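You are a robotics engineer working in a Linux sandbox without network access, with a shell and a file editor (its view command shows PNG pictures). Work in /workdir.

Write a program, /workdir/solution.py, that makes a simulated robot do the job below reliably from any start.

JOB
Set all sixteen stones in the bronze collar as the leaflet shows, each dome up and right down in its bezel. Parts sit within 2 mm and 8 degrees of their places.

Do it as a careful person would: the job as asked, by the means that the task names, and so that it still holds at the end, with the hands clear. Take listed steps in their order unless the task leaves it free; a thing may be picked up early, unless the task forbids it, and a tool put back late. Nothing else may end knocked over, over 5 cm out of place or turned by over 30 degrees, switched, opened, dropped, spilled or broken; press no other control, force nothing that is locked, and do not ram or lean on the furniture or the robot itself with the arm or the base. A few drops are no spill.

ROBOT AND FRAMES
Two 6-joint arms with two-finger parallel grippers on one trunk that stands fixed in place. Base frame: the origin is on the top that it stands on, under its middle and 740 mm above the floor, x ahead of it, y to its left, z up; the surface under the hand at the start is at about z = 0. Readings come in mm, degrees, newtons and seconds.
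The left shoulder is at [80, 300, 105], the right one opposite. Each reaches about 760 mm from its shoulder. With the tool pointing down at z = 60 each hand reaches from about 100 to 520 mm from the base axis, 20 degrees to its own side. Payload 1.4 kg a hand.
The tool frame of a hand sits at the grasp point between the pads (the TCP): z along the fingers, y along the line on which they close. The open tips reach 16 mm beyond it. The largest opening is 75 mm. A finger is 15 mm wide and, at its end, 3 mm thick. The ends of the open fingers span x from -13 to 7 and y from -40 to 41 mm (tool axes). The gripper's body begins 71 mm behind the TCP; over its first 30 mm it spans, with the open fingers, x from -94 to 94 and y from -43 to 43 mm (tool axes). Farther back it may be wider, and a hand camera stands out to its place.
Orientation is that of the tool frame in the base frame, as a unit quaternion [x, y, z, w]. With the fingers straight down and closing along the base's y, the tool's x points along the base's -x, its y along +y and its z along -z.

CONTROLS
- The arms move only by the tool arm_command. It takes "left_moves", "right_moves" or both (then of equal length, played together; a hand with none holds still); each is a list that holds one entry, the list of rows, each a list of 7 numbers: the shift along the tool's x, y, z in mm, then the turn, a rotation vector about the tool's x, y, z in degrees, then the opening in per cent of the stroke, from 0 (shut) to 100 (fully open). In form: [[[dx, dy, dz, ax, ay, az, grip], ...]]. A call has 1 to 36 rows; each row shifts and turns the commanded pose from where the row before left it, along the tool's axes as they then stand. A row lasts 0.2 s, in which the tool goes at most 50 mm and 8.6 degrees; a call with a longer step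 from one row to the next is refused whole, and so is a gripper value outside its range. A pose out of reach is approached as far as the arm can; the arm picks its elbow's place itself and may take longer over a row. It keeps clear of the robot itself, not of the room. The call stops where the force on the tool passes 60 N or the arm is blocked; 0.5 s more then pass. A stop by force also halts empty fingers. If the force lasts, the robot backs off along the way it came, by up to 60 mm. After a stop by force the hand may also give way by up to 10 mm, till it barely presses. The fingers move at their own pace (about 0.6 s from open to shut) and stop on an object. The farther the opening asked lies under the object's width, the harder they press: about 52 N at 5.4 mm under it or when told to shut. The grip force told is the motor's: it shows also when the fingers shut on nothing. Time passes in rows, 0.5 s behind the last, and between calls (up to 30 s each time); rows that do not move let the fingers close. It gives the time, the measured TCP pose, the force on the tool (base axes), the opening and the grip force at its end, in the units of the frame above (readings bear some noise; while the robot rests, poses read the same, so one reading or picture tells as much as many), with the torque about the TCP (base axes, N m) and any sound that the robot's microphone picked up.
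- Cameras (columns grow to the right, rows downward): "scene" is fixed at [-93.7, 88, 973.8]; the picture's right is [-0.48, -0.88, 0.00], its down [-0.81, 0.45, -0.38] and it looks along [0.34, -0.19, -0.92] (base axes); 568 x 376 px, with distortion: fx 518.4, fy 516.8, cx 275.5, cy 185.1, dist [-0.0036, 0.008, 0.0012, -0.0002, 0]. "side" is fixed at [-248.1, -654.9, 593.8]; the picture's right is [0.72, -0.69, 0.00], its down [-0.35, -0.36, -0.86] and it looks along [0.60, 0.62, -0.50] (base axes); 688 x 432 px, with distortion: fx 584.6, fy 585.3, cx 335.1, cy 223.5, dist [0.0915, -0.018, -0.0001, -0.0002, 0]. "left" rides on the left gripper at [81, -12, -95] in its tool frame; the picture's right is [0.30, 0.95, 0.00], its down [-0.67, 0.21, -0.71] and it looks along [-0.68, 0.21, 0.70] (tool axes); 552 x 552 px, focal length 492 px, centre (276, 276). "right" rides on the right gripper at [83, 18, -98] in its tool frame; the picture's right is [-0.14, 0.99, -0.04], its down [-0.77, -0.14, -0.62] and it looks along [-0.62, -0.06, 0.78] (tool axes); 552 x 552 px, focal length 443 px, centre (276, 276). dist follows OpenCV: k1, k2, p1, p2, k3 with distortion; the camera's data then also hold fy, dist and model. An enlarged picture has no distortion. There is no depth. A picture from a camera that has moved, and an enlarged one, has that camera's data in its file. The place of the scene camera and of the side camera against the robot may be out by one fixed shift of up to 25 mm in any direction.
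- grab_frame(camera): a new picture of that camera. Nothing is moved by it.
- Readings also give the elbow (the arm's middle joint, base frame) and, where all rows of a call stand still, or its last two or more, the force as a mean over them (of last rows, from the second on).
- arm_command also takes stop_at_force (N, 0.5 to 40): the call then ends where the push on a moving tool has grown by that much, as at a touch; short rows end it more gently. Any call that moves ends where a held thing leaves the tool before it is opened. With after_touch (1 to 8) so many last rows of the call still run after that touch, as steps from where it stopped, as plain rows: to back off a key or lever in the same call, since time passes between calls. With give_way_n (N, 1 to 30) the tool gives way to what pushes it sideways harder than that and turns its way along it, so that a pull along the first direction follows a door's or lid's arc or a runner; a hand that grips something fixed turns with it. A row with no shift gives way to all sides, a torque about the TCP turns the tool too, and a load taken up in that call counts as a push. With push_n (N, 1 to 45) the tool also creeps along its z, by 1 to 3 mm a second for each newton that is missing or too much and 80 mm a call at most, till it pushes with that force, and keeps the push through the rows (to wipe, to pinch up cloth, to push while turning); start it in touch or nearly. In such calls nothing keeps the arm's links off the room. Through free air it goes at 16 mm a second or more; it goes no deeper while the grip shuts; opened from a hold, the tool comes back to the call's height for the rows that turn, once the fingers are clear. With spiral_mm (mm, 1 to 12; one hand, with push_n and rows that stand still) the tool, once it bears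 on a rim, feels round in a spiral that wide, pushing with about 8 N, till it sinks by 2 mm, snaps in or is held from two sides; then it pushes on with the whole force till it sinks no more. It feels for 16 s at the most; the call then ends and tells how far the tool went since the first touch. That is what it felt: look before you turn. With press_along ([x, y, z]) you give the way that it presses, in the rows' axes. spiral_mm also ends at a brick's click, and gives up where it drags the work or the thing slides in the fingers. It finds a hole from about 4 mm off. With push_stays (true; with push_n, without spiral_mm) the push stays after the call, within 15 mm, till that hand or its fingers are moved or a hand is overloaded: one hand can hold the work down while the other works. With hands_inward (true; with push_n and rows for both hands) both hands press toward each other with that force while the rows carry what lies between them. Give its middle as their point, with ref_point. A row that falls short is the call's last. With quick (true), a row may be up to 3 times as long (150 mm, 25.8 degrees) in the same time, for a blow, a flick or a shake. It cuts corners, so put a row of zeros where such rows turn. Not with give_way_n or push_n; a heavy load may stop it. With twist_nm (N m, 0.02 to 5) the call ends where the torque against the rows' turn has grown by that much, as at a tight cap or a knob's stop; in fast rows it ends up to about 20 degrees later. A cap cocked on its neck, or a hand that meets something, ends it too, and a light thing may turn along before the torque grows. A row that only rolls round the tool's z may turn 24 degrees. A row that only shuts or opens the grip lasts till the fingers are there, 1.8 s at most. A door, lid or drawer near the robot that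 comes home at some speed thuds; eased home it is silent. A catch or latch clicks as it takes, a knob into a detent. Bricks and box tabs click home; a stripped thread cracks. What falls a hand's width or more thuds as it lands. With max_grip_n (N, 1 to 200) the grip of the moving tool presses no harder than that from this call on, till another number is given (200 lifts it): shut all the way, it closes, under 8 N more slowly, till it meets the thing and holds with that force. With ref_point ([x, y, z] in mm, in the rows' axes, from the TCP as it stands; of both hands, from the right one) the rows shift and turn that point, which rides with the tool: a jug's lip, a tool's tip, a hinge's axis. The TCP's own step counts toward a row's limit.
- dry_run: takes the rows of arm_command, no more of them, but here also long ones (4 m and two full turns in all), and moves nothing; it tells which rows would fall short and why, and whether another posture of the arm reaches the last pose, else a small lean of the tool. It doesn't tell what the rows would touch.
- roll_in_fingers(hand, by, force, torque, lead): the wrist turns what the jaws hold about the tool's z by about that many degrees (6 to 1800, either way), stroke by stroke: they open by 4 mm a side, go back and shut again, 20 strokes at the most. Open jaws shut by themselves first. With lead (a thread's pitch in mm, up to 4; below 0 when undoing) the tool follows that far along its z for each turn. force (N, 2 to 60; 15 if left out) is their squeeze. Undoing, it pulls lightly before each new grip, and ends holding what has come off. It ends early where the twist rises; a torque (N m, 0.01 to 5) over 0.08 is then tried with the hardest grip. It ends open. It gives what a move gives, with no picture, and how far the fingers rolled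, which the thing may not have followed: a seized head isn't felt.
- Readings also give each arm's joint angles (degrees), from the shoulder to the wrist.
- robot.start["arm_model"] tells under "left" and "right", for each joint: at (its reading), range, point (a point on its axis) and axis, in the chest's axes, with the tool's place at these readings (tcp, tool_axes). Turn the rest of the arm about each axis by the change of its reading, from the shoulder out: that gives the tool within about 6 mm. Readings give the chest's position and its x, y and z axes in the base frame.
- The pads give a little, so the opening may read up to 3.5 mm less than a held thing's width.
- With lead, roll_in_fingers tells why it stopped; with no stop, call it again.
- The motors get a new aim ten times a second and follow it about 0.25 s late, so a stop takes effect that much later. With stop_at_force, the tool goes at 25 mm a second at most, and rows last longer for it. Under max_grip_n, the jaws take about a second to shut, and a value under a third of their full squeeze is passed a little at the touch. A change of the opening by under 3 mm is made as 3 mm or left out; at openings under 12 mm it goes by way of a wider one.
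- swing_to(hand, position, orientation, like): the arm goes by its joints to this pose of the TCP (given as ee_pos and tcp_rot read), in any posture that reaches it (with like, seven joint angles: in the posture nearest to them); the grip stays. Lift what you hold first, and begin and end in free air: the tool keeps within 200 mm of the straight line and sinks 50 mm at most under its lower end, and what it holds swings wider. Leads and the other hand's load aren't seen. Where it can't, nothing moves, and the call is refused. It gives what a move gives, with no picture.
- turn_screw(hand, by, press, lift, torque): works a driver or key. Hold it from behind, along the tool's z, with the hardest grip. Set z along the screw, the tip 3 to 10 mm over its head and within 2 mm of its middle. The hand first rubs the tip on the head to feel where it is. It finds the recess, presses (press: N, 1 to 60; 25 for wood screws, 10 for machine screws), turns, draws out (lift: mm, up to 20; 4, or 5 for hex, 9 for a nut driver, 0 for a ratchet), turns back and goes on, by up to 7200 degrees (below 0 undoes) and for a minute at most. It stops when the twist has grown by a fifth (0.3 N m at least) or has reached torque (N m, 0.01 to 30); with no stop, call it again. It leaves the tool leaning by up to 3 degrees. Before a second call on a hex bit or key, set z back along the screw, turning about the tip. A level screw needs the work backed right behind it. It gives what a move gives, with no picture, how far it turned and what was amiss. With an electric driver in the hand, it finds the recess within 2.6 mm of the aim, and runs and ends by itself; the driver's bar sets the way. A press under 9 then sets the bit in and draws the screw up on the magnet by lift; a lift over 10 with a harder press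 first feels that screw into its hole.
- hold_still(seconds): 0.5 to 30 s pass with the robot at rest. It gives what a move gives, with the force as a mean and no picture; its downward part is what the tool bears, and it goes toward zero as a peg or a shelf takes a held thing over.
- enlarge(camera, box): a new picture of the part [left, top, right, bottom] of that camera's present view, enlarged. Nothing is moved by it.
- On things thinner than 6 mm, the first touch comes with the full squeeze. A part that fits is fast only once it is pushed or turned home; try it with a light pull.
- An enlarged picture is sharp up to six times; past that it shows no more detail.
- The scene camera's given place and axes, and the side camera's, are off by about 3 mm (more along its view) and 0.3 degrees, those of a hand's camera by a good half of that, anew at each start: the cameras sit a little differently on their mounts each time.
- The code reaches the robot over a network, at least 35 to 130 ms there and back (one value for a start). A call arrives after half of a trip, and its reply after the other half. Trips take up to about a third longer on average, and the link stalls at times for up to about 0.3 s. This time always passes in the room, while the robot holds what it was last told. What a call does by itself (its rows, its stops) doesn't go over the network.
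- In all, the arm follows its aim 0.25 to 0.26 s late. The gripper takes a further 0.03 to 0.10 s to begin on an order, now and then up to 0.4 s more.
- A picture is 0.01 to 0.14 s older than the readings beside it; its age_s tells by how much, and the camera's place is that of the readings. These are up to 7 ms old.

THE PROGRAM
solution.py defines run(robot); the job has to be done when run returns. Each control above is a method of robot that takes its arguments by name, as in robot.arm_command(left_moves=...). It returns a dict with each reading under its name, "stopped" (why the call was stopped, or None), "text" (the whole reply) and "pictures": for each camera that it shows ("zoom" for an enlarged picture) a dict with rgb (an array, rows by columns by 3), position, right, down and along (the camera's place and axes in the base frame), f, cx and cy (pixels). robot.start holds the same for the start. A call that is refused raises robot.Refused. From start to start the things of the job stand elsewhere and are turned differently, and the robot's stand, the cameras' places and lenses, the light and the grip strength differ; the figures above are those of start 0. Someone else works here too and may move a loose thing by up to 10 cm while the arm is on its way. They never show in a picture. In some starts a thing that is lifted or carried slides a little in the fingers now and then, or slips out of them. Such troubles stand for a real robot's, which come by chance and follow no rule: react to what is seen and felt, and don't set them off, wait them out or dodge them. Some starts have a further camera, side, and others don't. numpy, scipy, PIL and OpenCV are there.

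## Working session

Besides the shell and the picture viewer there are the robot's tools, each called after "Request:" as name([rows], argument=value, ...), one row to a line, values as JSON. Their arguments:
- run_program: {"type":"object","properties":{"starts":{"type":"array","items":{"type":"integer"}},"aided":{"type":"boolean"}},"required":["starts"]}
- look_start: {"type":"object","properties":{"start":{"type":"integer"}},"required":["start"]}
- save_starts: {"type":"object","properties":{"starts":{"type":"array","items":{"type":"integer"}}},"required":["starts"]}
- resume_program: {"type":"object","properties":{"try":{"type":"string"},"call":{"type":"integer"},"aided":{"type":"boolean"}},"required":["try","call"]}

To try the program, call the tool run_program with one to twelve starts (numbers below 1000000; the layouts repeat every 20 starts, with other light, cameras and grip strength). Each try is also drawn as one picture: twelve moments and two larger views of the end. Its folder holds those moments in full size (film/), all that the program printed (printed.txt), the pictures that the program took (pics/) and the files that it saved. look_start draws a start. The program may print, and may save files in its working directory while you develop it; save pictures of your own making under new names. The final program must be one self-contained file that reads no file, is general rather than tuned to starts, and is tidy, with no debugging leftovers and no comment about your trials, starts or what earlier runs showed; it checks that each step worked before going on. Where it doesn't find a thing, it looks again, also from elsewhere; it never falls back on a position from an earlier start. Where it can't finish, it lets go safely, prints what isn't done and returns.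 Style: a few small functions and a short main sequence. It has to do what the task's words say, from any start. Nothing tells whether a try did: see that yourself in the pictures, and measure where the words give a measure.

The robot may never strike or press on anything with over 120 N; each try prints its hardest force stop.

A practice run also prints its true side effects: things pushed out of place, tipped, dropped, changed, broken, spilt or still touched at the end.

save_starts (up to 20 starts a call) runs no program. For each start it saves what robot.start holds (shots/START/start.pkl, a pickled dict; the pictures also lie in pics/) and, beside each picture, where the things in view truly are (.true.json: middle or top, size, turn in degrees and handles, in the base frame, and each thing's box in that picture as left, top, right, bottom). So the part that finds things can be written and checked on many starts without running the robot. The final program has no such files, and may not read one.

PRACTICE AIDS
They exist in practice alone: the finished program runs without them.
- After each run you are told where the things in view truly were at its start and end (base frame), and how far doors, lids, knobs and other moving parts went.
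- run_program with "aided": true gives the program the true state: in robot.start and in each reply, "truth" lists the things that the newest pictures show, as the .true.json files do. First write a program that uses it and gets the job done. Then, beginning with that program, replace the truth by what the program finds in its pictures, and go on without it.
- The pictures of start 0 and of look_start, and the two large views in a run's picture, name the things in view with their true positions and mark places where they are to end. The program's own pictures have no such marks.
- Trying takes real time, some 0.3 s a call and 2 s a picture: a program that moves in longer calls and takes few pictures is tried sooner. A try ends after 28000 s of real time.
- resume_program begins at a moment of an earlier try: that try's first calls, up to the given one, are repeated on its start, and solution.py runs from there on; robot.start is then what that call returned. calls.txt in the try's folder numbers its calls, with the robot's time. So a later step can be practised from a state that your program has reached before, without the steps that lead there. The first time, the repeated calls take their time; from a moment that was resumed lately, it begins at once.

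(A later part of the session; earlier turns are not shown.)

```bash
cd /workdir && sed -n 900,1380p solution.py
```

```text
        windows = np.lib.stride_tricks.sliding_window_view(padded, (2 * reach + 1,) * 2, (1, 2))
        columns, rows = np.round(moves + reach).astype(int).T
        scores = np.zeros((len(bodies), len(offsets)), np.uint16)
        for score, body in zip(scores, bodies):
            uv, normals, _ = self.outline(body, 40)
            uv = np.clip(uv, 0, np.array(self.like.shape[::-1]) - 1)
            score += windows[self.cells(uv, normals)].sum(0, dtype=np.uint16)[rows, columns] // 4
        return scores

    def edges(self, uv, normals, reach, outermost=True):
        """Across an outline: how far off the best edge lies, in mm, and how good it is."""
        steps = np.arange(-reach - 0.8, reach + 0.81, 0.08)
        lines = uv[:, None] + normals[:, None] * steps[:, None] * self.scale
        along = normals[:, None, ::-1] * (-1, 1) * self.scale
        tone = sum(sample(self.tone, lines + along * aside) for aside in (-0.35, 0, 0.35)) / 3
        slope = np.linalg.norm(tone[:, 11:-9] - tone[:, 9:-11], axis=2) / (0.16 * self.scale)
        maybe, like, steps = sample(self.maybe, lines), sample(self.like, lines), steps[10:-10]
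        score = self.evidence(slope, np.maximum(maybe[:, :-20], maybe[:, 5:-15]), like[:, 16:-4] * outermost)
        score *= (1 - 0.7 * (steps / reach) ** 2) * (slope >= ndimage.maximum_filter1d(slope, 9))
        best = np.clip(score.argmax(1), 1, len(steps) - 2)
        shown = self.view.shows(lines[:, [6, -7]]).all(1)
        return steps[best] + 0.08 * peak_offset(slope, best), score.max(1) * shown, shown

    def motions(self, uv, normals, points, axes, middle):
        """How far points on an outline move along their normals as the body shifts and turns in these axes."""
        outward = unit(self.view.ray(uv + normals) - self.view.ray(uv)) @ axes
        return np.hstack([outward, np.radians(np.cross((points - middle) @ axes, outward))])


@dataclass
class Fit:
    pose: np.ndarray
    score: float
    seen: float


def robust_step(J, miss, good, reach, state, spread):
    """A step toward the edges that heeds stray ones little, and how well each is then matched."""
    left = miss
    for softness in (reach / 2, reach / 4, reach / 4):
        step = newton_step(-miss, J, 10 * good / (1 + (left / softness) ** 2) ** 2, state, spread)
        left = miss - J @ step
    return step, good * np.exp(-0.5 * (left / (0.4 * reach)) ** 2)


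def refine(sightings, body, start, sigma, slack=0.6, reaches=REACHES):
    """Fit a body's outlines to the edges; sigma is the doubt about its pose, slack that about each view."""
    state, spread = np.zeros(6 + 2 * len(sightings)), np.r_[sigma, [slack] * 2 * len(sightings)]
    for reach in reaches:
        placed, parts = start @ untwist(state), []
        for i, sighting in zip(range(6, len(state), 2), sightings):
            uv, normals, points = sighting.outline(apply(placed, body), POINTS)
            J = np.zeros((POINTS, len(state)))
            J[:, :6], J[:, i:i + 2] = sighting.motions(uv, normals, points, start[:3, :3], placed[:3, 3]), normals
            parts.append((J, *sighting.edges(uv + state[i:i + 2] * sighting.scale, normals, reach)))
        J, miss, good, shown = map(np.concatenate, zip(*parts))
        step, match = robust_step(J, miss, good, reach, state, spread)
        state = state + step
    score = match.mean() / max(shown.mean(), 0.4) - 0.01 * np.mean(np.square(state[6:] / slack))
    return Fit(start @ untwist(state), score, shown.mean())


def scrutinise(sighting, body, start, sigma):
    """Fit a stone to one view by its inner edges too, which tell its flat foot from its dome."""
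    state = np.zeros(6)
    for reach in REACHES:
        placed = start @ untwist(state)
        lines = [(*sighting.outline(apply(placed, body), POINTS), np.zeros(POINTS))]
        lines += [sighting.creases(apply(placed, body))] if reach < 0.6 else []
        uv, normals, points, weights = map(np.concatenate, zip(*lines))
        miss, good, shown = sighting.edges(uv, normals, reach, outermost=weights[:, None] == 0)
        J = sighting.motions(uv, normals, points, start[:3, :3], placed[:3, 3])
        step, match = robust_step(J, miss, good, reach, state, sigma)
        state = state + step
    seen, inner = shown[:POINTS].mean(), np.sum(weights * (match - 0.45) * shown) / POINTS
    return Fit(start @ untwist(state), match[:POINTS].mean() / max(seen, 0.4) + inner, seen)


def orientations(cut, tilts, step):
    """Rotations that cover these tilts, about a step apart."""
    spins = np.linspace(0, 360 / cut.turns, math.ceil(360 / cut.turns / step), endpoint=False)
    return [turn(Z, swing) @ turn(Y, tilt) @ turn(Z, spin) for tilt in tilts for spin in spins for swing in
            np.linspace(0, 360, max(1, round(360 * math.sin(math.radians(tilt)) / step)), endpoint=False)]


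def search(sightings, body, rotations, middle, span, count, doubt=20.0):
    """The likeliest poses of a body near a point, refined, the best first."""
    offsets = grid(*(np.arange(-half, half + 0.1) for half in span))
    bodies = [apply(rotation, body) + middle for rotation in rotations]
    scores = sum(sighting.scan(bodies, middle, offsets) for sighting in sightings)
    starts = [shift(*middle + offsets[scores[i].argmax()]) @ rotations[i] for i in np.argsort(scores.max(1))[-count:]]
    fits = [refine(sightings, body, start, [3] * 3 + [doubt] * 3) for start in starts]
    return sorted(fits, key=lambda fit: -fit.score)


# ---------------------------------------------------------------- calibration

def find_collar(scene, arms):
    """Look for the collar from one side after another; give the view, the collar's pose and its scale."""
    known = scene.collar is not None
    middle = apply(scene.collar, COLLAR_MIDDLE) if known else np.array([290.0, -30, 30])
    reaches = (330, 420, 280) if known else (420, 350, 290)
    for out, aside, arm, reach in product((0.4, 0.9, -0.2), (0, -70, 70), arms, reaches):
        if aim_camera(scene, arm, middle + (0, aside, 0), reach, toward((-0.3, out * arm.side, 1))):
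            view = arm.look()
            view.hide(scene.bodies(), 0)
            if found := search_collar(view, [scene.scale] if known else (0.9, 1, 1.1), middle[Z]):
                return view, *found
    raise Trouble("the collar was not found")


def spread_postures(scene, arm, count):
    """Postures that show the collar and differ as much as may be."""
    middle, boxes = apply(scene.collar, COLLAR_MIDDLE), scene.obstacles()
    tools = [arm.gazing(middle, rotation, reach) for rotation, reach in zip(GAZES, cycle((200, 280, 360)))]
    postures = [arm.solve(tool) for tool in tools if tool[Z, Z] < -0.8 and 100 < tool[Z, 3] < 260]
    postures = [q for q in postures if joint_room(q) > 0 and clearance(arm, q, STROKE, boxes) > 40]
    chosen = [arm.joints()]
    for _ in range(min(count, len(postures))):
        chosen.append(max(postures, key=lambda q: np.linalg.norm((chosen - q) * (2, 1, 1, 1, 1.5, 0.5), axis=1).min()))
    return chosen[1:]


def calibrate_arm(scene, arm, sightings):
    def learn(view, collar, scale):
        seen = inv(collar) @ view.camera
        sightings.append((arm, view.joints, view.play, pose(seen[:3, :3], seen[:3, 3] / scale)))
        scene.collar, scene.scale, misfit = fit_calibration(scene.arms, sightings, collar, scale)
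        return misfit

    misfits = [learn(*find_collar(scene, [arm]))]
    postures = spread_postures(scene, arm, 12)
    while postures:
        if reach_posture(scene, arm, postures.pop(int(np.argmin(np.abs(postures - arm.joints()).max(1))))):
            view = arm.look()
            matches = match_collar(view, scene.collar, 250, 4, product([scene.scale], (-5, 0, 5)))
            collar, count, share, _ = best_track(view, [(0, scene.scale, scene.collar), *matches])
            if count > 150 and share > 0.7:
                misfits.append(learn(view, collar, scene.scale))
    if len(misfits) < 8 or misfits[-1] > 2.5:
        raise Trouble(f"the {arm.hand} arm could not be calibrated")


def fingertip_offset(arm):
    """How far the fingertips are seen from their expected places, in the tool's axes."""
    rows, sides = [], []
    for body in finger_bodies(arm.read("width"))[0:6:3]:
        corner, tip = body[2], body[body[:, X] > -10]
        view = arm.look(apply(arm.tool(), corner))
        view.camera, view.hidden = arm.eye, 0 * view.hidden
        fit = search([Sighting(view, RUBBER, corner)], tip - corner, [np.eye(4)], corner, (7, 7, 0), 1, 0.3)[0]
        ray = unit(fit.pose[:3, 3] - arm.eye[:3, 3])
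        rows.append(np.eye(3) - np.outer(ray, ray))
        sides.append(rows[-1] @ (arm.eye[:3, 3] - corner))
    return np.linalg.lstsq(np.vstack(rows), np.concatenate(sides), rcond=None)[0]


def calibrate_eye(scene, arm):
    """Find the camera's place against the fingers; two looks before different backgrounds must agree."""
    offsets = []
    for x, y in product((240, 290, 340), (410, 360, 310)):
        travel(scene, arm, shift(x, y * arm.side, 150) @ turn(Y, -15) @ DOWN)
        offset = fingertip_offset(arm)
        for other in offsets:
            if np.linalg.norm(offset - other) < 0.6:
                arm.eye = shift(*-(offset + other) / 2) @ arm.eye
                return
        offsets.append(offset)
    raise Trouble("the fingertips were not found")


def calibrate(scene):
    sightings, scene.collar = [], None
    for arm in scene.arms:
        arm.errors = np.zeros_like(arm.errors)
    for arm in scene.arms:
        calibrate_arm(scene, arm, sightings)
        calibrate_eye(scene, arm)


def relocate_collar(scene):
    """See whether the block still stands where it did."""
    view, collar, _ = find_collar(scene, [scene.working] if scene.working.load else scene.nearest_arms((0, 0)))
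    middle = view.at_height(view.project(apply(collar, COLLAR_MIDDLE)), scene.collar[Z, 3])
    level = shift(*middle) @ turn(Z, heading(collar)) @ shift(*-COLLAR_MIDDLE)
    if distance(level, scene.collar) > 3.5 or abs(heading(inv(level) @ scene.collar)) > 1:
        scene.collar = level


# ---------------------------------------------------------------- the leaflet

LEAFLET_WIDTH, LEAFLET_HEIGHT, LEAFLET_LEAN = 420, 300, 30
# On the sheet, from the middle of its lower edge: each panel's top left corner, and the plan in the last one.
PANELS = np.array([(-202 + 101 * column, 271 - 88 * row) for row in range(3) for column in range(4)])
STEP_ICON, PLAN_ORIGIN, PLAN_SCALE = np.array([90.2, -9.0]), np.array([151.7, 62.0]), 0.32


def locate_leaflet(scene, views):
    """The sheet's pose, from the pattern of its panels."""
    xs, ys = np.arange(-500, 500, 2.0), np.arange(0, 272, 2.0)
    pattern = np.zeros((len(ys), LEAFLET_WIDTH // 2 + 1), np.float32)
    for number, (x, y) in enumerate((PANELS + (LEAFLET_WIDTH // 2, 0)) // 2):
        y += 3 * (number >= 10)
        pattern[y - 41:y - 11, x + 3:x + 49] = 2 if number in (0, 10, 11) else 1
    pattern -= pattern.mean()
    levels = [np.log(view.rgb[..., 2] + 10) for view in views]
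    inks = [(ndimage.grey_closing(level, 120) - level) * (1 - view.hidden) for view, level in zip(views, levels)]

    def match(x, yaw):
        sheet = shift(x, 0, scene.table() + 2) @ turn(Z, yaw - 90) @ turn(X, 90 - LEAFLET_LEAN)
        ink = sum(view.flatten(ink, sheet, xs, ys) for view, ink in zip(views, inks))
        scores = cv2.matchTemplate(ink, pattern, cv2.TM_CCORR)[0]
        return scores.max(), x, yaw, sheet @ shift(xs[scores.argmax()] + LEAFLET_WIDTH / 2, 0, 0)

    x, yaw = 470, 0
    for step, count in ((14, 7), (4, 3), (1, 3)):
        steps = step * np.arange(-count, count + 1)
        _, x, yaw, sheet = max((match(x + a, yaw + b / 5) for a, b in product(steps, steps)), key=lambda m: m[0])
    return sheet


def printed_kind(views, point, size):
    """The kind of stone whose colour is printed at a point, or None."""
    for view in views:
        uv = view.project(point) + view.px_per_mm(point) * size * grid(*[np.linspace(-1, 1, 5)] * 2)[None]
        if view.shows(uv).all():
            hue, saturation, _ = cv2.cvtColor(np.median(sample(view.rgb, uv), 1)[None], cv2.COLOR_RGB2HSV)[0, 0]
            nearest = min(KINDS, key=lambda kind: abs((hue - KINDS[kind][0] + 180) % 360 - 180))
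            return nearest if saturation > 0.25 else HOWLITE
    return None


def printed_bezels(scene, close, views, sheet):
    """The bezels in the order of the steps; empty unless these agree with the plan in the close view."""
    _, _, drawn = next(match_collar(close, sheet @ shift(*PLAN_ORIGIN, 0), 60, 1, [(PLAN_SCALE, 0)]))
    plan, ordered = [], []
    for cut, radius, angle in STEPS:
        for angle in sorted({angle, -angle}):
            kind = printed_kind([close], apply(drawn, lifted(PLAN_SCALE * polar(radius, angle))), 1)
            plan.append(Bezel(kind, cut, turn(Z, angle) @ shift(0, -radius * scene.scale, HALF_HEIGHT * scene.scale)))
    for (cut, _, angle), panel in zip(STEPS, PANELS[1:]):
        kind = printed_kind(views, apply(sheet, lifted(panel + STEP_ICON)), 3)
        step = [bezel for bezel in plan if kind and (bezel.kind, bezel.cut) == (kind, cut) and bezel not in ordered]
        if len(step) != (2 if angle else 1):
            return []
        ordered += step
    return ordered


def paper_white(view):
    pixels = cv2.blur(view.rgb, (3, 3)).reshape(-1, 3)
    white = np.median(pixels[pixels.min(1) >= np.percentile(pixels.min(1), 93)], 0)
    return white / white.mean()


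def read_leaflet(scene):
    """Find the leaflet, balance the cameras on its paper, and read which stone goes where, and when."""
    views, plans = [], []
    sheet = shift(470, -20, 0) @ turn(Z, -90) @ turn(X, 90 - LEAFLET_LEAN)
    for (aside, height), arm in product(((0.35, 0.4), (0.15, 0.8), (0.6, 0.2), (0, 0.6)), scene.arms[::-1]):
        point, side = apply(sheet, (0, LEAFLET_HEIGHT * height, 0)), toward((-1, aside * arm.side, 0.5))
        if not any(aim_camera(scene, arm, point, reach, side) for reach in (480, 420)):
            continue
        arm.white = np.ones(3)
        arm.white = paper_white(arm.look())
        views.insert(0, arm.look())
        sheet = locate_leaflet(scene, views)
        plans.append(arm.look(apply(sheet, lifted(PLAN_ORIGIN)), 80))
        scene.bezels = max((printed_bezels(scene, plan, views, sheet) for plan in plans), key=len)
        if scene.bezels and len(views) > 1:
            scene.leaflet = box(sheet, (-LEAFLET_WIDTH / 2 - 3, -10, -150), (LEAFLET_WIDTH / 2 + 3, LEAFLET_HEIGHT, 3))
            return
    raise Trouble("the leaflet could not be read")


# ---------------------------------------------------------------- finding the stones

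TRAY_HALF = np.array([115.0, 65.0])
POOR_FIT, GOOD_FIT, SURE_FIT, SURE_LEAD = 0.35, 0.42, 0.5, 0.2


def survey(scene, near, side=(-0.1, 0, 1)):
    """Views that together cover the bench, beginning near a point."""
    cells = scene.ground(grid(np.arange(130, 560, 30), np.arange(-510, 511, 30)))
    cells = cells[gaps(cells, scene.furniture()) > 5]
    cells = cells[np.argsort(np.linalg.norm(cells[:, :2] - near[:2], axis=1))]
    while len(cells):
        close = np.linalg.norm(cells - cells[0], axis=1) < 110
        point = cells[close].mean(0)
        cells = cells[(np.linalg.norm(cells - point, axis=1) > 35) & (np.arange(len(cells)) > 0)]
        for arm, reach in product(scene.nearest_arms(point), (370, 280)):
            if aim_camera(scene, arm, point, reach, toward(side)):
                view = arm.look()
                view.hide_boxes(scene.furniture())
                around = cells[:, None] + grid((-22, 22), (-22, 22), (8,))
                cells = cells[~view.shows(view.project(around)).all(1)] if len(cells) else cells
                yield view
                break


def find_trays(scene, views):
    """The two trays, from their thin brown borders."""
    xs, ys, top = np.arange(-60, 700, 2.0), np.arange(-640, 640, 2.0), scene.table() + TRAY_HEIGHT
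    lines, counts = 0, 0.1
    for view in views:
        hue, saturation, value = cv2.split(cv2.cvtColor(view.rgb, cv2.COLOR_RGB2HSV))
        brown = (np.abs((hue + 165) % 360 - 180) < 22) & (saturation > 0.25) & (view.hidden == 0)
        line = brown & (value < 0.85 * ndimage.grey_closing(value, 21))
        lines += view.flatten(np.float32(line), shift(0, 0, top), xs, ys)
        counts += view.flatten(np.float32(view.hidden == 0), shift(0, 0, top), xs, ys)
    cells = lifted(grid(ys, xs)[:, ::-1], top - 1)
    lines *= (gaps(cells, [scene.block()]) > 8).reshape(lines.shape) / counts
    trays = []

    def match(yaw, half):
        corners = apply(turn(Z, yaw), lifted((half - 2) * [(1, 1), (1, -1), (-1, -1), (-1, 1)]))[:, :2] / 2 + 75
        pattern = cv2.polylines(np.zeros((151, 151), np.float32), [np.int32(corners * 16)], True, 1, 1, shift=4)
        _, score, _, (i, j) = cv2.minMaxLoc(cv2.matchTemplate(lines, cv2.blur(pattern, (3, 3)), cv2.TM_CCORR))
        return score / pattern.sum(), shift(xs[i + 75], ys[j + 75], top) @ turn(Z, yaw), half

    for _ in range(2):
        yaws, halves = range(0, 180, 2), TRAY_HALF * np.linspace(0.92, 1.08, 5)[:, None]
        for _ in range(2):
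            score, frame, half = max((match(*shape) for shape in product(yaws, halves)), key=lambda m: m[0])
            yaws, halves = heading(frame) + np.arange(-2, 3), half + grid(range(-5, 6), range(-4, 5))
        if score > 0.07:
            trays.append(box(frame, (*-half, -20), (*half, -1)))
            lines *= (gaps(cells, trays) > 8).reshape(lines.shape)
    return trays


def spots(scene, view, kind):
    """Blobs that may be stones of this kind: how strong each is, and where it would lie."""
    middle = view.at_height(np.multiply(view.hidden.shape[::-1], (0.5, 0.4)), scene.table())
    size = max(1.0, view.px_per_mm(middle))
    smooth = cv2.GaussianBlur(view.rgb, (0, 0), 0.7 * size)
    like = likeness(smooth, kind) * (1 - view.hidden)
    for body in scene.bodies():
        like *= 1 - view.cover(body, 2 * size)
    like = cv2.GaussianBlur(like, (0, 0), 3 * size)

    def stands_out(image, rank):
        ring = [ndimage.shift(image, step, order=0, mode="nearest") for step in polar(17 * size, np.arange(0, 360, 45))]
        return image - np.sort(ring, 0)[rank]

    strength = stands_out(like, 4) * (kind != HOWLITE) * ramp(cv2.blur(like, (int(80 * size),) * 2), 0.5, 0.1)
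    if kind in (HOWLITE, "amber"):
        level = np.log(cv2.GaussianBlur(smooth[..., 2 if kind == HOWLITE else 0], (0, 0), 2.5 * size) + 10)
        strength = np.maximum(strength, 0.5 * np.tanh(4 * stands_out(level, 6)) * ramp(like, 0.6, 0.85))
    peaks = strength == ndimage.maximum_filter(strength, int(22 * size))
    for row, column in np.argwhere(peaks & (strength > 0.1) & (like > 0.5)):
        line = view.at_height((column + 0.5, row + 0.5), scene.table() + np.arange(44.0, 6, -1)[:, None])
        yield strength[row, column], line[np.argmax(line[:, Z] <= scene.ground(line)[:, Z] + HALF_HEIGHT)]


def sight(scene, arm, kind, point, radius=26):
    """A close view of a stone, in which what lies before it is masked."""
    view = arm.look(point, radius)
    eye = view.camera[:3, 3]
    away = math.dist(eye, point)
    view.hide_boxes([scene.block(), scene.leaflet, *scene.trays], away, scene.ground([point])[0, Z] + 3)
    view.hide([body for body in scene.bodies()
               if 8 < math.dist(body.mean(0), point) < 70 and math.dist(body.mean(0), eye) < away], 0.5)
    return Sighting(view, kind, point)


def face_anew(scene, point, slant, eyes):
    """Face a point at about this slant, from another side than the earlier eyes; give the arm that does, or None."""
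    def cost(sights):
        repeats = sum(np.maximum(0, 70 - angle_between(sights, eye - point)) for eye in eyes)
        hidden = blocked(point, sights, scene.obstacles())
        return np.abs(angle_between(sights, UP) - slant) + 0.7 * repeats + 60 * hidden

    for arm, reach in product(scene.nearest_arms(point), (200, 270)):
        if aim_camera(scene, arm, point, reach, cost):
            eyes.append((arm.tool() @ arm.eye)[:3, 3])
            return arm
    return None


def turned_apart(cut, A, B):
    """The angle between two poses of a stone, where its symmetries don't count."""
    turns = (A @ turn(Z, 360 * i / cut.turns) for i in range(cut.turns))
    return math.degrees(math.acos(min(1, max(np.sum(T[:3, :3] * B[:3, :3]) - 1 for T in turns) / 2)))


def fit_cut(scene, sightings, cut, point):
    """Poses in which a stone of this cut may lie near a point; upright ones are a little likelier."""
    body = scene.body(cut)
    fits = search(sightings, body, orientations(cut, [0], 8), point, (8, 8, 11), 2, 1.0)
    fits += search(sightings, body, orientations(cut, range(18, 181, 18), 18), point + 4 * UP, (7, 7, 14), 16)
    for axis, angle in (*product((X, Y), (90, 180, 270)), *[(Y, 0), (Y, 180)] * 2):
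        best = max(fits, key=lambda fit: fit.score).pose
        tumbled = [pose(best[:3, :3], 0) @ turn(axis, angle) @ turn(Z, spin) for spin in (-8, 0, 8)]
        fits += search(sightings, body, tumbled, best[:3, 3], (3, 3, 3), 2)
    return [Fit(fit.pose, fit.score + 0.03 * (tilt(fit.pose) < 3), fit.seen) for fit in fits]


def rate(sighting, body, lying):
    """How well one view bears out that a stone lies so, though the view may be placed a little off."""
    offsets = lifted(grid(*[np.arange(-3, 3.1, 0.5)] * 2)) @ sighting.view.camera[:3, :3].T
    best = offsets[sighting.scan([apply(lying, body)], lying[:3, 3], offsets).argmax()]
    return max(scrutinise(sighting, body, start, np.ones(6)).score for start in (lying, shift(*best) @ lying))


def identify(scene, sightings, kind, point):
    """The likeliest cut and fit of a stone near a point, and its lead over any other reading."""
    fits = [(cut, fit) for cut in {bezel.cut for bezel in scene.bezels if bezel.kind == kind}
            for fit in fit_cut(scene, sightings, cut, point)]
    readings = []
    for cut, fit in sorted(fits, key=lambda pair: -pair[1].score):
        if len(readings) < 7 and all(cut is not c or turned_apart(cut, fit.pose, f.pose) > 20 for c, f in readings):
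            readings.append((cut, fit))
    ratings = [np.mean([rate(sighting, scene.body(cut), fit.pose) for sighting in sightings]) + 0.5 * fit.score
               for cut, fit in readings]
    return *readings[np.argmax(ratings)], np.ptp(sorted([0, *ratings])[-2:])


def inspect(scene, kind, point):
    """Look at a spot from several sides, and note the stone if one of this kind lies there."""
    sightings, eyes, fit = [], [], None
    for slant in (15, 55, 55, 68, 40):
        if not (arm := face_anew(scene, point, slant, eyes)):
            break
        sightings.append(sight(scene, arm, kind, point, 32 if sightings else 38))
        if len(sightings) == 1:
            near = [place for _, place in spots(scene, sightings[0].view, kind) if math.dist(place[:2], point[:2]) < 22]
            point = min(near, key=lambda place: math.dist(place, point), default=point)
        if len(sightings) != 2:
            cut, fit, lead = identify(scene, sightings, kind, point)
            if fit.score < POOR_FIT or len(sightings) > 2 and fit.score > SURE_FIT and lead > SURE_LEAD:
                break
    if fit and fit.score > GOOD_FIT and all(math.dist(body.mean(0), fit.pose[:3, 3]) > 9 for body in scene.bodies()):
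        scene.stones.append(Stone(kind, cut, fit.pose))


def examine(scene, views, kind, least, tried):
    """Inspect the strongest untried spots in these views while stones of this kind are missing."""
    for _ in range(10):
        if not scene.misses(kind):
            return
        fresh = [(strength, point) for view in views for strength, point in spots(scene, view, kind)
                 if strength > least and 60 < point[X] < 600 and abs(point[Y]) < 600
                 and all(math.dist(point[:2], old[:2]) > 10 for old in tried)]
        if not fresh:
            return
        tried.append(max(fresh, key=lambda spot: spot[0])[1])
        inspect(scene, kind, tried[-1])


def find_again(scene, kind):
    """Search for the missing stones of a kind, from where one was handled last outward, then from other sides."""
    near = scene.ground([scene.last_handled])[0] + HALF_HEIGHT * UP
    inspect(scene, kind, near)
    for side in ((-0.1, 0, 1), (-0.3, 0.5, 1), (-0.3, -0.5, 1)):
        views, tried, sweep = [], [], survey(scene, near, side)
        while scene.misses(kind) and (view := next(sweep, None)):
            views.append(view)
            examine(scene, [view], kind, 0.3 if kind == HOWLITE else 0.5, tried)
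        examine(scene, views, kind, 0.1, tried)


def take_stock(scene):
    """Find the trays and the loose stones, also those that are moved meanwhile."""
    views = list(survey(scene, np.array([250, 400 * scene.working.side])))
    scene.trays = find_trays(scene, views)
    for kind in (*KINDS, HOWLITE):
        examine(scene, views, kind, 0.1, [])
    relocate_collar(scene)
    for kind in filter(scene.misses, (*KINDS, HOWLITE)):
        find_again(scene, kind)


# ---------------------------------------------------------------- planning

HOVER = 22.0
FINGER_GAP = 9.0
TIP_MIDDLE, TIP_HALF = 1.0, 6.0


@dataclass(eq=False)
```

```bash
cd /workdir && sed -n 1380,1823p solution.py
```

```text
@dataclass(eq=False)
class Hold:
    """The tool's pose in a stone's axes; slant is its angle from the dome's axis."""
    tool: np.ndarray
    width: float
    slant: float
    cost: float
    can_set: bool


@dataclass
class Move:
    cost: float
    arm: Arm
    stone: Stone
    hold: Hold


@cache
def holds(cut, scale):
    """All the ways to hold a stone by its sides or faces; those from the dome's side cost least."""
    waist, found = shift(0, cut.waist * scale, 0), []
    points, normals = resample(cut.outline - (0, cut.waist), 360)
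    for axes in [turn(Z, spin) for spin in range(0, 360, 15)] + [turn(X, 90), turn(X, -90)]:
        closing, by_sides = axes[:3, Y], axes[Z, Z] > 0.5
        width = 2 * np.abs(apply(inv(waist), cut.body * scale) @ closing).max()
        wedge = by_sides * max(angle_between(normals[np.argmax(unit(points) @ way)], way)
                               for way in (closing[:2], -closing[:2]))
        for pitch in range(-180, 180, 5) if wedge < 32 else ():
            rotation = axes @ turn(Y, pitch)
            slant = tilt(rotation)
            shallow = min(1.5, 2 - TIP_HALF * math.sin(math.radians(slant))) if slant < 21 else 1.5
            for depth, can_set in ((shallow, wedge < 8 and slant < 21), (4.5, False)):
                tool = waist @ rotation @ DOWN @ shift(-TIP_MIDDLE, 0, depth - TIP)
                found.append(Hold(tool, width, slant, slant + 0.4 * wedge + 0.7 * width - depth, can_set))
    return found


def rough_holds(body, lying):
    """Holds from above that pay no heed to the faces, to get a stone out of a tight spot."""
    found = []
    for yaw in range(0, 360, 10):
        level = inv(lying) @ shift(*lying[:3, 3]) @ turn(Z, yaw)
        along = body @ level[:3, Y]
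        near, far = (body[side > side.max() - 0.5].mean(0) for side in (-along, along))
        cost = 35 + tilt(lying) + 0.6 * angle_between(far - near, level[:3, Y]) + 0.7 * np.ptp(along)
        for pitch, depth in product((0, 15, -15, 30, -30), (5, 2.5)):
            tool = shift(*(near + far) / 2) @ level @ turn(Y, pitch) @ DOWN @ shift(-TIP_MIDDLE, 0, depth - TIP)
            found.append(Hold(tool, np.ptp(along), 180, cost + 0.3 * abs(pitch) - depth, False))
    return found


def backed_off(tool, height):
    """The tool, raised in the plane of its pads."""
    return shift(*height * unit(UP - tool[Z, Y] * tool[:3, Y])) @ tool


def awkwardness(arm, tool, width, boxes, least=1.0):
    """How cramped it is to come down to this pose and leave again; infinite if it can't be done."""
    if tool[Z, Z] > -0.7 or abs(tool[Z, Y]) > 0.55 or joint_room(inverse(arm.side, tool)) < -6:
        return math.inf
    repeats = sum(distance(tool, old) < 40 and np.linalg.norm(twist(inv(old) @ tool)[3:]) < 25 for old in arm.mishaps)
    cost = 25 * abs(tool[Z, Y]) + 12 * repeats
    for height in (0, HOVER):
        q = arm.solve(backed_off(tool, height))
        if joint_room(q) < max(least, -1.5) or (room := clearance(arm, q, width, boxes)) < least:
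            return math.inf
        cost += 2 * max(0, 4 - room) + 0.3 * max(0, 11 - joint_room(q)) + 0.3 * max(0, 62 - q[2]) + 0.01 * abs(q[5])
    return cost


def best_seat(scene, arm, bezel, grip, width, least=1.0, limit=math.inf):
    """Of the turns in which a stone fits its bezel, the handiest for this grip: its cost and the seat."""
    boxes = scene.obstacles(bezel, *(s for s in scene.stones if distance(s.pose, scene.collar @ bezel.seat) < 10))
    seats = [bezel.seat @ turn(Z, spin) for spin in range(0, 360, max(30, 360 // bezel.cut.turns))]
    costs = [awkwardness(arm, scene.collar @ seat @ grip, width + FINGER_GAP, boxes, least) for seat in seats]
    for cost, seat in sorted(zip(costs, seats), key=lambda option: option[0]):
        if cost < limit and arm.can_work_at(scene.collar @ seat @ grip, width + FINGER_GAP):
            return cost, seat
    return math.inf, None


def best_move(scene, stone, lying, bezel=None, slant=180, least=1.0):
    """The best way to take up a stone that lies so; with a bezel, one in which it can be set at once."""
    boxes, best = scene.obstacles(stone), Move(math.inf, None, stone, None)
    rough = rough_holds(scene.body(stone.cut), lying) if slant == 180 and not bezel else []
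    options = sorted(holds(stone.cut, scene.scale) + rough, key=lambda hold: hold.cost)
    for hold, arm in product(options, scene.nearest_arms(lying[:3, 3])):
        if hold.cost + 3 > best.cost:
            break
        if hold.slant <= slant and (hold.can_set or not bezel):
            tool = lying @ hold.tool
            cost = hold.cost + awkwardness(arm, tool, hold.width + FINGER_GAP, boxes, least)
            if cost >= best.cost or clearance(arm, arm.solve(tool), hold.width, boxes) < min(least + 2, 0):
                continue
            if bezel:
                cost += best_seat(scene, arm, bezel, hold.tool, hold.width, limit=best.cost - cost)[0]
            if cost < best.cost - 0.5 and arm.can_work_at(tool, hold.width + FINGER_GAP):
                best = Move(cost, arm, stone, hold)
    return best if best.arm else None


def free_places(scene, near):
    """Level places with room for a stone, the nearest first."""
    places = scene.ground(grid(np.arange(150, 440, 10), np.arange(-340, 341, 10)))
    taken = [bounds(stone.pose, scene.body(stone.cut)) for stone in scene.stones] + scene.furniture()
    free = gaps(places + 5 * UP, taken) > 36
    for step in lifted(polar(27, np.arange(0, 360, 30))):
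        free &= np.abs(scene.ground(places + step) - places)[:, Z] < 1
    outline = np.float32(apply(scene.collar, lifted(COLLAR * scene.scale))[:, :2])
    chosen = []
    for place in sorted(places[free], key=lambda place: math.dist(place, near)):
        off_collar = cv2.pointPolygonTest(outline, place[:2], True) < -30
        if off_collar and all(math.dist(place, other) > 38 for other in chosen):
            chosen.append(place)
    return chosen


def resting(body, rotation):
    """The pose in which a body, turned so, touches the ground under the origin."""
    return pose(rotation[:3, :3], -(body @ rotation[Z, :3]).min() * UP)


def releases(body, held):
    """Poses from which a held stone settles on its foot, side or dome, each with the pose that it settles in."""
    options = []
    for pitch in range(-40, 41, 5):
        released = resting(body, turn(Y, pitch) @ DOWN @ held)
        lean = (tilt(released) + 45) % 90 - 45
        settled = resting(body, untwist(np.r_[0, 0, 0, lean * unit(np.cross(released[:3, Z], UP))]) @ released)
        outcome = tilt(settled) if abs(lean) < 29 else 200
        options.append((outcome + abs(lean) + released[Z, 3] + 0.1 * abs(pitch), released, settled))
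    return [option[1:] for option in sorted(options, key=lambda option: option[0])]


def put_downs(scene, arm, near):
    """Ways to put the held stone down, the more upright the sooner: the tool's pose, and how the stone will lie."""
    boxes, places, held = scene.obstacles(), free_places(scene, near), arm.load.pose
    for (released, settled), place in product(releases(scene.body(arm.load.cut), held), places):
        facing = math.degrees(math.atan2(place[Y] - 300 * arm.side, place[X] - 60))
        for yaw in (0, 30, -30, 60, -60, 90, -90):
            frame = shift(*place) @ turn(Z, facing + yaw)
            if awkwardness(arm, frame @ released @ inv(held), arm.read("width") + 12, boxes, 0.5) < 12:
                yield frame @ released @ inv(held), frame @ settled


def helps(scene, stone, lying, bezel):
    """Whether a stone that lies so can be set, or be turned further toward upright."""
    if tilt(lying) < 45:
        return best_move(scene, stone, lying, bezel, 11, 3.0) is not None
    return best_move(scene, stone, lying, slant=tilt(lying) - 33) is not None


# ---------------------------------------------------------------- handling stones

GRIP_FORCE = 25
SNUG_FIT, SEATED_FIT, SEAT_PLAY = 0.65, 0.47, 1.4


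def spot_stone(scene, arm, stone, expected, guesses, sigma):
    """A stone's fit in one close view; the guesses at how it has moved, and sigma, are in the tool's axes."""
    sighting = sight(scene, arm, stone.kind, expected[:3, 3])
    tool = sighting.view.tool
    expected = tool @ stone.pose if stone is arm.load else expected
    pivot = pose(tool[:3, :3], apply(expected, (0, stone.cut.waist * scene.scale, 0)))
    local = inv(pivot) @ expected
    body = apply(local, scene.body(stone.cut))
    fits = [refine([sighting], body, pivot @ guess, sigma, 0.01, (1.6, 1.2, 0.8, 0.8)) for guess in guesses]
    best = max(fits, key=lambda fit: fit.score - 0.02 * np.linalg.norm(twist(inv(pivot) @ fit.pose)))
    return Fit(inv(tool) @ best.pose @ local, best.score, best.seen)


def holding(arm):
    return arm.opening == 0 and arm.read("width") > 8


def check_load(scene, arm):
    """See how the stone sits between the pads, along which it may have slid or turned."""
    if not holding(arm):
        raise Trouble("the stone is not in the fingers")
    across = unit(np.cross((arm.load.pose - arm.eye)[:3, 3], (0, 1, 0)))
    guesses = [shift(*slide * across) @ turn(Y, pitch)
               for slide in (-4, -2.3, -1, 0, 1, 2.3, 4) for pitch in (-12, 0, 12)]
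    spin = 0.7 if arm.load.cut in (SQUARE, HEXAGON) else 3
    fit = spot_stone(scene, arm, arm.load, arm.tool() @ arm.load.pose, guesses, (0.6, 0.2, 0.6, 0.5, 1.2, spin))
    if fit.score < SNUG_FIT:
        slid = spot_stone(scene, arm, arm.load, arm.tool() @ arm.load.pose, guesses, (6, 0.2, 6, 0.5, 1.2, spin))
        fit = slid if slid.score > fit.score + 0.15 else fit
    if fit.score > GOOD_FIT:
        arm.load.pose = fit.pose


def lift(arm, tool, height):
    """Rise from this pose by the height, or as far as the joints allow."""
    higher = (backed_off(tool, step) for step in np.arange(2, height + 1, 2))
    arm.go([tool, *takewhile(lambda above: joint_room(arm.solve(above)) > -2, higher)][-1])


def pick(scene, move):
    arm, stone, grip = move.arm, move.stone, move.hold.tool
    arm.set_opening(move.hold.width + FINGER_GAP)
    scene.last_handled = stone.pose[:3, 3]
    try:
        travel(scene, arm, backed_off(stone.pose @ grip, HOVER))
    finally:
        scene.stones.remove(stone)
    guesses = [shift(*step, 0) for step in grid(*[(-3.2, -1.5, 0, 1.5, 3.2)] * 2)]
    fit = spot_stone(scene, arm, stone, stone.pose, guesses, (1.2, 1.2, 0.4, 1, 1, 2))
    if fit.seen > 0.4:
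        if fit.score < GOOD_FIT:
            raise Trouble("the stone no longer lies as it did")
        stone.pose = arm.tool() @ fit.pose
    arm.settle(backed_off(stone.pose @ grip, 12), 1.5)
    arm.go(backed_off(stone.pose @ grip, 3), 5)
    if arm.settle(backed_off(stone.pose @ grip, 0.4), 1.0) > 3:
        raise Trouble("the fingers did not get round the stone")
    offset = (inv(arm.tool()) @ stone.pose - inv(grip))[:3, 3] * (1, 0, 1)
    arm.set_opening(0, GRIP_FORCE)
    if not holding(arm) or arm.read("width") > move.hold.width + 3:
        let_go(arm)
        raise Trouble("the fingers missed the stone")
    arm.load = Stone(stone.kind, stone.cut, shift(*offset) @ inv(grip))
    lift(arm, arm.tool(), 30)
    check_load(scene, arm)


def let_go(arm, gap=12.0):
    arm.load = None
    arm.set_opening(arm.read("width") + gap)
    tool = arm.tool()
    with suppress(Trouble):  # The robot may end this move where the stone leaves the fingers.
        arm.go(backed_off(tool, 12), 4)
    lift(arm, tool, HOVER + 4)


def put_down(scene, arm, bezel=None):
    """Lay the held stone on a free place; with a bezel, so that it is a step nearer to being set."""
    near = arm.tool()[:3, 3] * (1, 0.5, 0) if bezel else np.array([280, 220 * arm.side, 0])
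    helpful = (tool for tool, lying in islice(put_downs(scene, arm, near), 400)
               if bezel and helps(scene, arm.load, lying, bezel))
    for tool in islice(chain(helpful, (tool for tool, _ in put_downs(scene, arm, near))), 12):
        if arm.can_work_at(tool, 45) and reach_posture(scene, arm, arm.solve(backed_off(tool, HOVER))):
            scene.last_handled = (tool @ arm.load.pose)[:3, 3]
            if arm.settle(backed_off(tool, 8), 2.5) > 4:
                raise Trouble("something lies where the stone was to go")
            for height in (2, 0):
                arm.go(backed_off(tool, height), 4)
            let_go(arm)
            return
    raise Trouble("there is no place to put the stone down")


def seen_collar(scene, arm):
    """The collar's pose as this hand's camera sees it from here; the known pose itself if it isn't seen."""
    view = arm.look()
    view.hide(scene.bodies(), 1.5)
    collar, _, share = track_collar(view, scene.collar, scene.scale, (14, 7, 3, 3), 1.0)
    return collar if share > 0.55 else scene.collar


def hover_over(scene, arm, bezel):
    """Carry the held stone over its bezel; give the seat that it is turned for."""
    cost, seat = best_seat(scene, arm, bezel, inv(arm.load.pose), arm.read("width"), -1.5)
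    if cost == math.inf:
        raise Trouble("the stone can't be set as it is held")
    travel(scene, arm, shift(0, 0, HOVER) @ scene.collar @ seat @ inv(arm.load.pose))
    return seat


def seating_pose(scene, arm, collar, seat):
    """The pose of the tool that seats the stone, after a fresh look at how it is held."""
    check_load(scene, arm)
    return pose((scene.collar @ seat)[:3, :3], (collar @ seat)[:3, 3]) @ inv(arm.load.pose)


def lower_into(scene, arm, seat, goal):
    """Lower the stone until it is felt to go in, a little further aside at each try."""
    for attempt, aside in enumerate(((0, 0), (0, 0), (1.5, 0), (-1.5, 0), (0, 1.2), (0, -1.2))):
        arm.go(shift(0, 0, 11) @ goal, 5)
        if arm.settle(shift(0, 0, 8) @ goal, 1.5) > 4:
            break
        goal = seating_pose(scene, arm, seen_collar(scene, arm), seat)
        x, y = goal[:2, :2] @ aside
        arm.settle(shift(x, y, 6) @ goal, 0.8)
        for height in (3, 0, -1.5):
            arm.go(shift(x, y, height) @ goal, 2)
        if arm.tool()[Z, 3] - goal[Z, 3] < 2.4 + 0.2 * attempt:
            return
    raise Trouble("the stone does not go into its bezel")


def set_stone(scene, arm, bezel):
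    seat = hover_over(scene, arm, bezel)
    collar = seen_collar(scene, arm)
    if collar is scene.collar:
        relocate_collar(scene)
        seat = hover_over(scene, arm, bezel)
        collar = seen_collar(scene, arm)
    lower_into(scene, arm, seat, seating_pose(scene, arm, collar, seat))
    scene.last_handled = (collar @ seat)[:3, 3]
    let_go(arm, FINGER_GAP)
    bezel.filled = True
    arm.set_opening(45)
    if not looks_seated(scene, arm, bezel, seen_collar(scene, arm)):
        examine_bezel(scene, bezel)


def looks_seated(scene, arm, bezel, collar):
    """Whether the outline that shows above the rim is that of a stone which sits dome up and right down."""
    seat, body = collar @ bezel.seat, scene.body(bezel.cut)
    sighting = sight(scene, arm, bezel.kind, seat[:3, 3])
    whole, top = (sighting.view.cover(apply(seat, part), 2 * sighting.scale)
                  for part in (body, np.maximum(body, (-np.inf, -np.inf, 1))))
    sighting.view.hidden |= whole & ~top
    tumbles = product((X, Y), (90, 180, 270)) if bezel.cut is SQUARE else [(Y, 180)]
    fit, *rivals = (scrutinise(sighting, body, lying, (0.6, 0.6, 0.6, 2, 2, 2))
                    for lying in (seat, *(seat @ turn(axis, angle) for axis, angle in tumbles)))
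    return fit.score > max(SEATED_FIT, *(rival.score for rival in rivals)) and distance(fit.pose, seat) < SEAT_PLAY


def examine_bezel(scene, bezel):
    """Settle a doubt about a set stone from three sides; a stone that isn't seated counts as loose again."""
    point, eyes, verdicts = (scene.collar @ bezel.seat)[:3, 3], [], []
    scene.stones = [stone for stone in scene.stones
                    if stone.kind != bezel.kind or math.dist(stone.pose[:3, 3], point) > 9]
    while len(eyes) < 3 and (arm := face_anew(scene, point, 45, eyes)):
        verdicts.append(looks_seated(scene, arm, bezel, seen_collar(scene, arm)))
    bezel.filled = sum(verdicts) >= 2
    if not bezel.filled:
        inspect(scene, bezel.kind, point)


def recover(scene):
    """After a mishap: get the hand clear, see whether the block has moved, and lay down what is still held."""
    arm = scene.working
    arm.mishaps.append(arm.tool())
    with suppress(Trouble):
        arm.go(arm.tool())
        lift(arm, arm.tool(), scene.table() + CARRY_HEIGHT - arm.tool()[Z, 3])
    if arm.load and not holding(arm):
        scene.last_handled, arm.load = (arm.tool() @ arm.load.pose)[:3, 3], None
    with suppress(Trouble):
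        relocate_collar(scene)
    if arm.load:
        with suppress(Trouble):
            put_down(scene, arm)


def advance(scene, bezel):
    """One move toward filling a bezel: set its stone, or else turn it, pass it over, or make room round it."""
    if scene.working.load:
        raise Trouble("the hand is not free")
    if scene.misses(bezel.kind):
        find_again(scene, bezel.kind)
    stones = [stone for stone in scene.stones if (stone.kind, stone.cut) == (bezel.kind, bezel.cut)]
    if not stones:
        raise Lost("the stone was not found")
    first = [stone for stone in scene.stones if distance(stone.pose, scene.collar @ bezel.seat) < 30] or stones
    neighbours = [other for other in scene.stones if any(distance(other.pose, s.pose) < 45 for s in first)]
    fitting = [stone for stone in first if stone in stones]
    for candidates, target, least in ((fitting, bezel, 1), (first, None, 1), (neighbours, None, 1),
                                      (first, None, -2), (first, None, -5)):
        moves = [best_move(scene, stone, stone.pose, target, least=least) for stone in candidates]
        if any(moves):
            move = min(filter(None, moves), key=lambda move: move.cost)
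            pick(scene, move)
            if target:
                set_stone(scene, move.arm, bezel)
            else:
                put_down(scene, move.arm, bezel if move.stone in stones else None)
            return
    scene.stones = [stone for stone in scene.stones if stone not in neighbours]
    scene.last_handled = first[0].pose[:3, 3]
    raise Trouble("the stone can't be reached")


def fill(scene, bezel):
    """Work on a bezel until its stone is set, or else stop the job there."""
    attempts = losses = 0
    while not bezel.filled:
        attempts += 1
        if attempts > 18 or losses > 1:
            raise Trouble(f"a {bezel.kind} {bezel.cut.name} could not be set")
        try:
            if attempts % 8 == 0 and not scene.working.load:
                examine_bezel(scene, bezel)
            else:
                advance(scene, bezel)
        except Trouble as trouble:
            print(f"{bezel.kind} {bezel.cut.name}: {trouble}")
            losses += isinstance(trouble, Lost)
            recover(scene)


def check_collar(scene):
    """Look at all set stones from the left and from the right, and closely at those that leave a doubt."""
    relocate_collar(scene)
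    middle, filled, sure = apply(scene.collar, COLLAR_MIDDLE), [b for b in scene.bezels if b.filled], Counter()
    for arm in scene.nearest_arms(np.zeros(3)):
        if any(aim_camera(scene, arm, middle, reach, toward((-0.3, 0.8 * arm.side, 1))) for reach in (340, 280)):
            collar = seen_collar(scene, arm)
            sure.update(bezel for bezel in filled if looks_seated(scene, arm, bezel, collar))
    for bezel in filled:
        if sure[bezel] < 2:
            examine_bezel(scene, bezel)


def set_all(scene):
    for bezel in scene.bezels:
        fill(scene, bezel)
    check_collar(scene)
    if not all(bezel.filled for bezel in scene.bezels):
        raise Trouble("not all stones are seated")


def withdraw(scene):
    if scene.working.load:
        recover(scene)
    travel(scene, scene.working, parking(scene.working))


def insist(step, scene):
    """Try a step up to three times; tell whether it worked."""
    for _ in range(3):
        try:
            step(scene)
            return True
        except Trouble as trouble:
            print(f"{step.__name__}: {trouble}")
    return False


def make_room(scene):
    for arm in scene.arms[::-1]:
        scene.working = arm
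        arm.go(parking(arm), 30)


def run(robot):
    scene = Scene(robot)
    done = all(insist(step, scene) for step in (make_room, calibrate, read_leaflet, take_stock, set_all))
    insist(withdraw, scene)
    left = [f"{bezel.kind} {bezel.cut.name}" for bezel in scene.bezels if not bezel.filled]
    print("All sixteen stones are set." if done else f"Not done. Not set or not checked: {', '.join(left) or 'all'}.")
```

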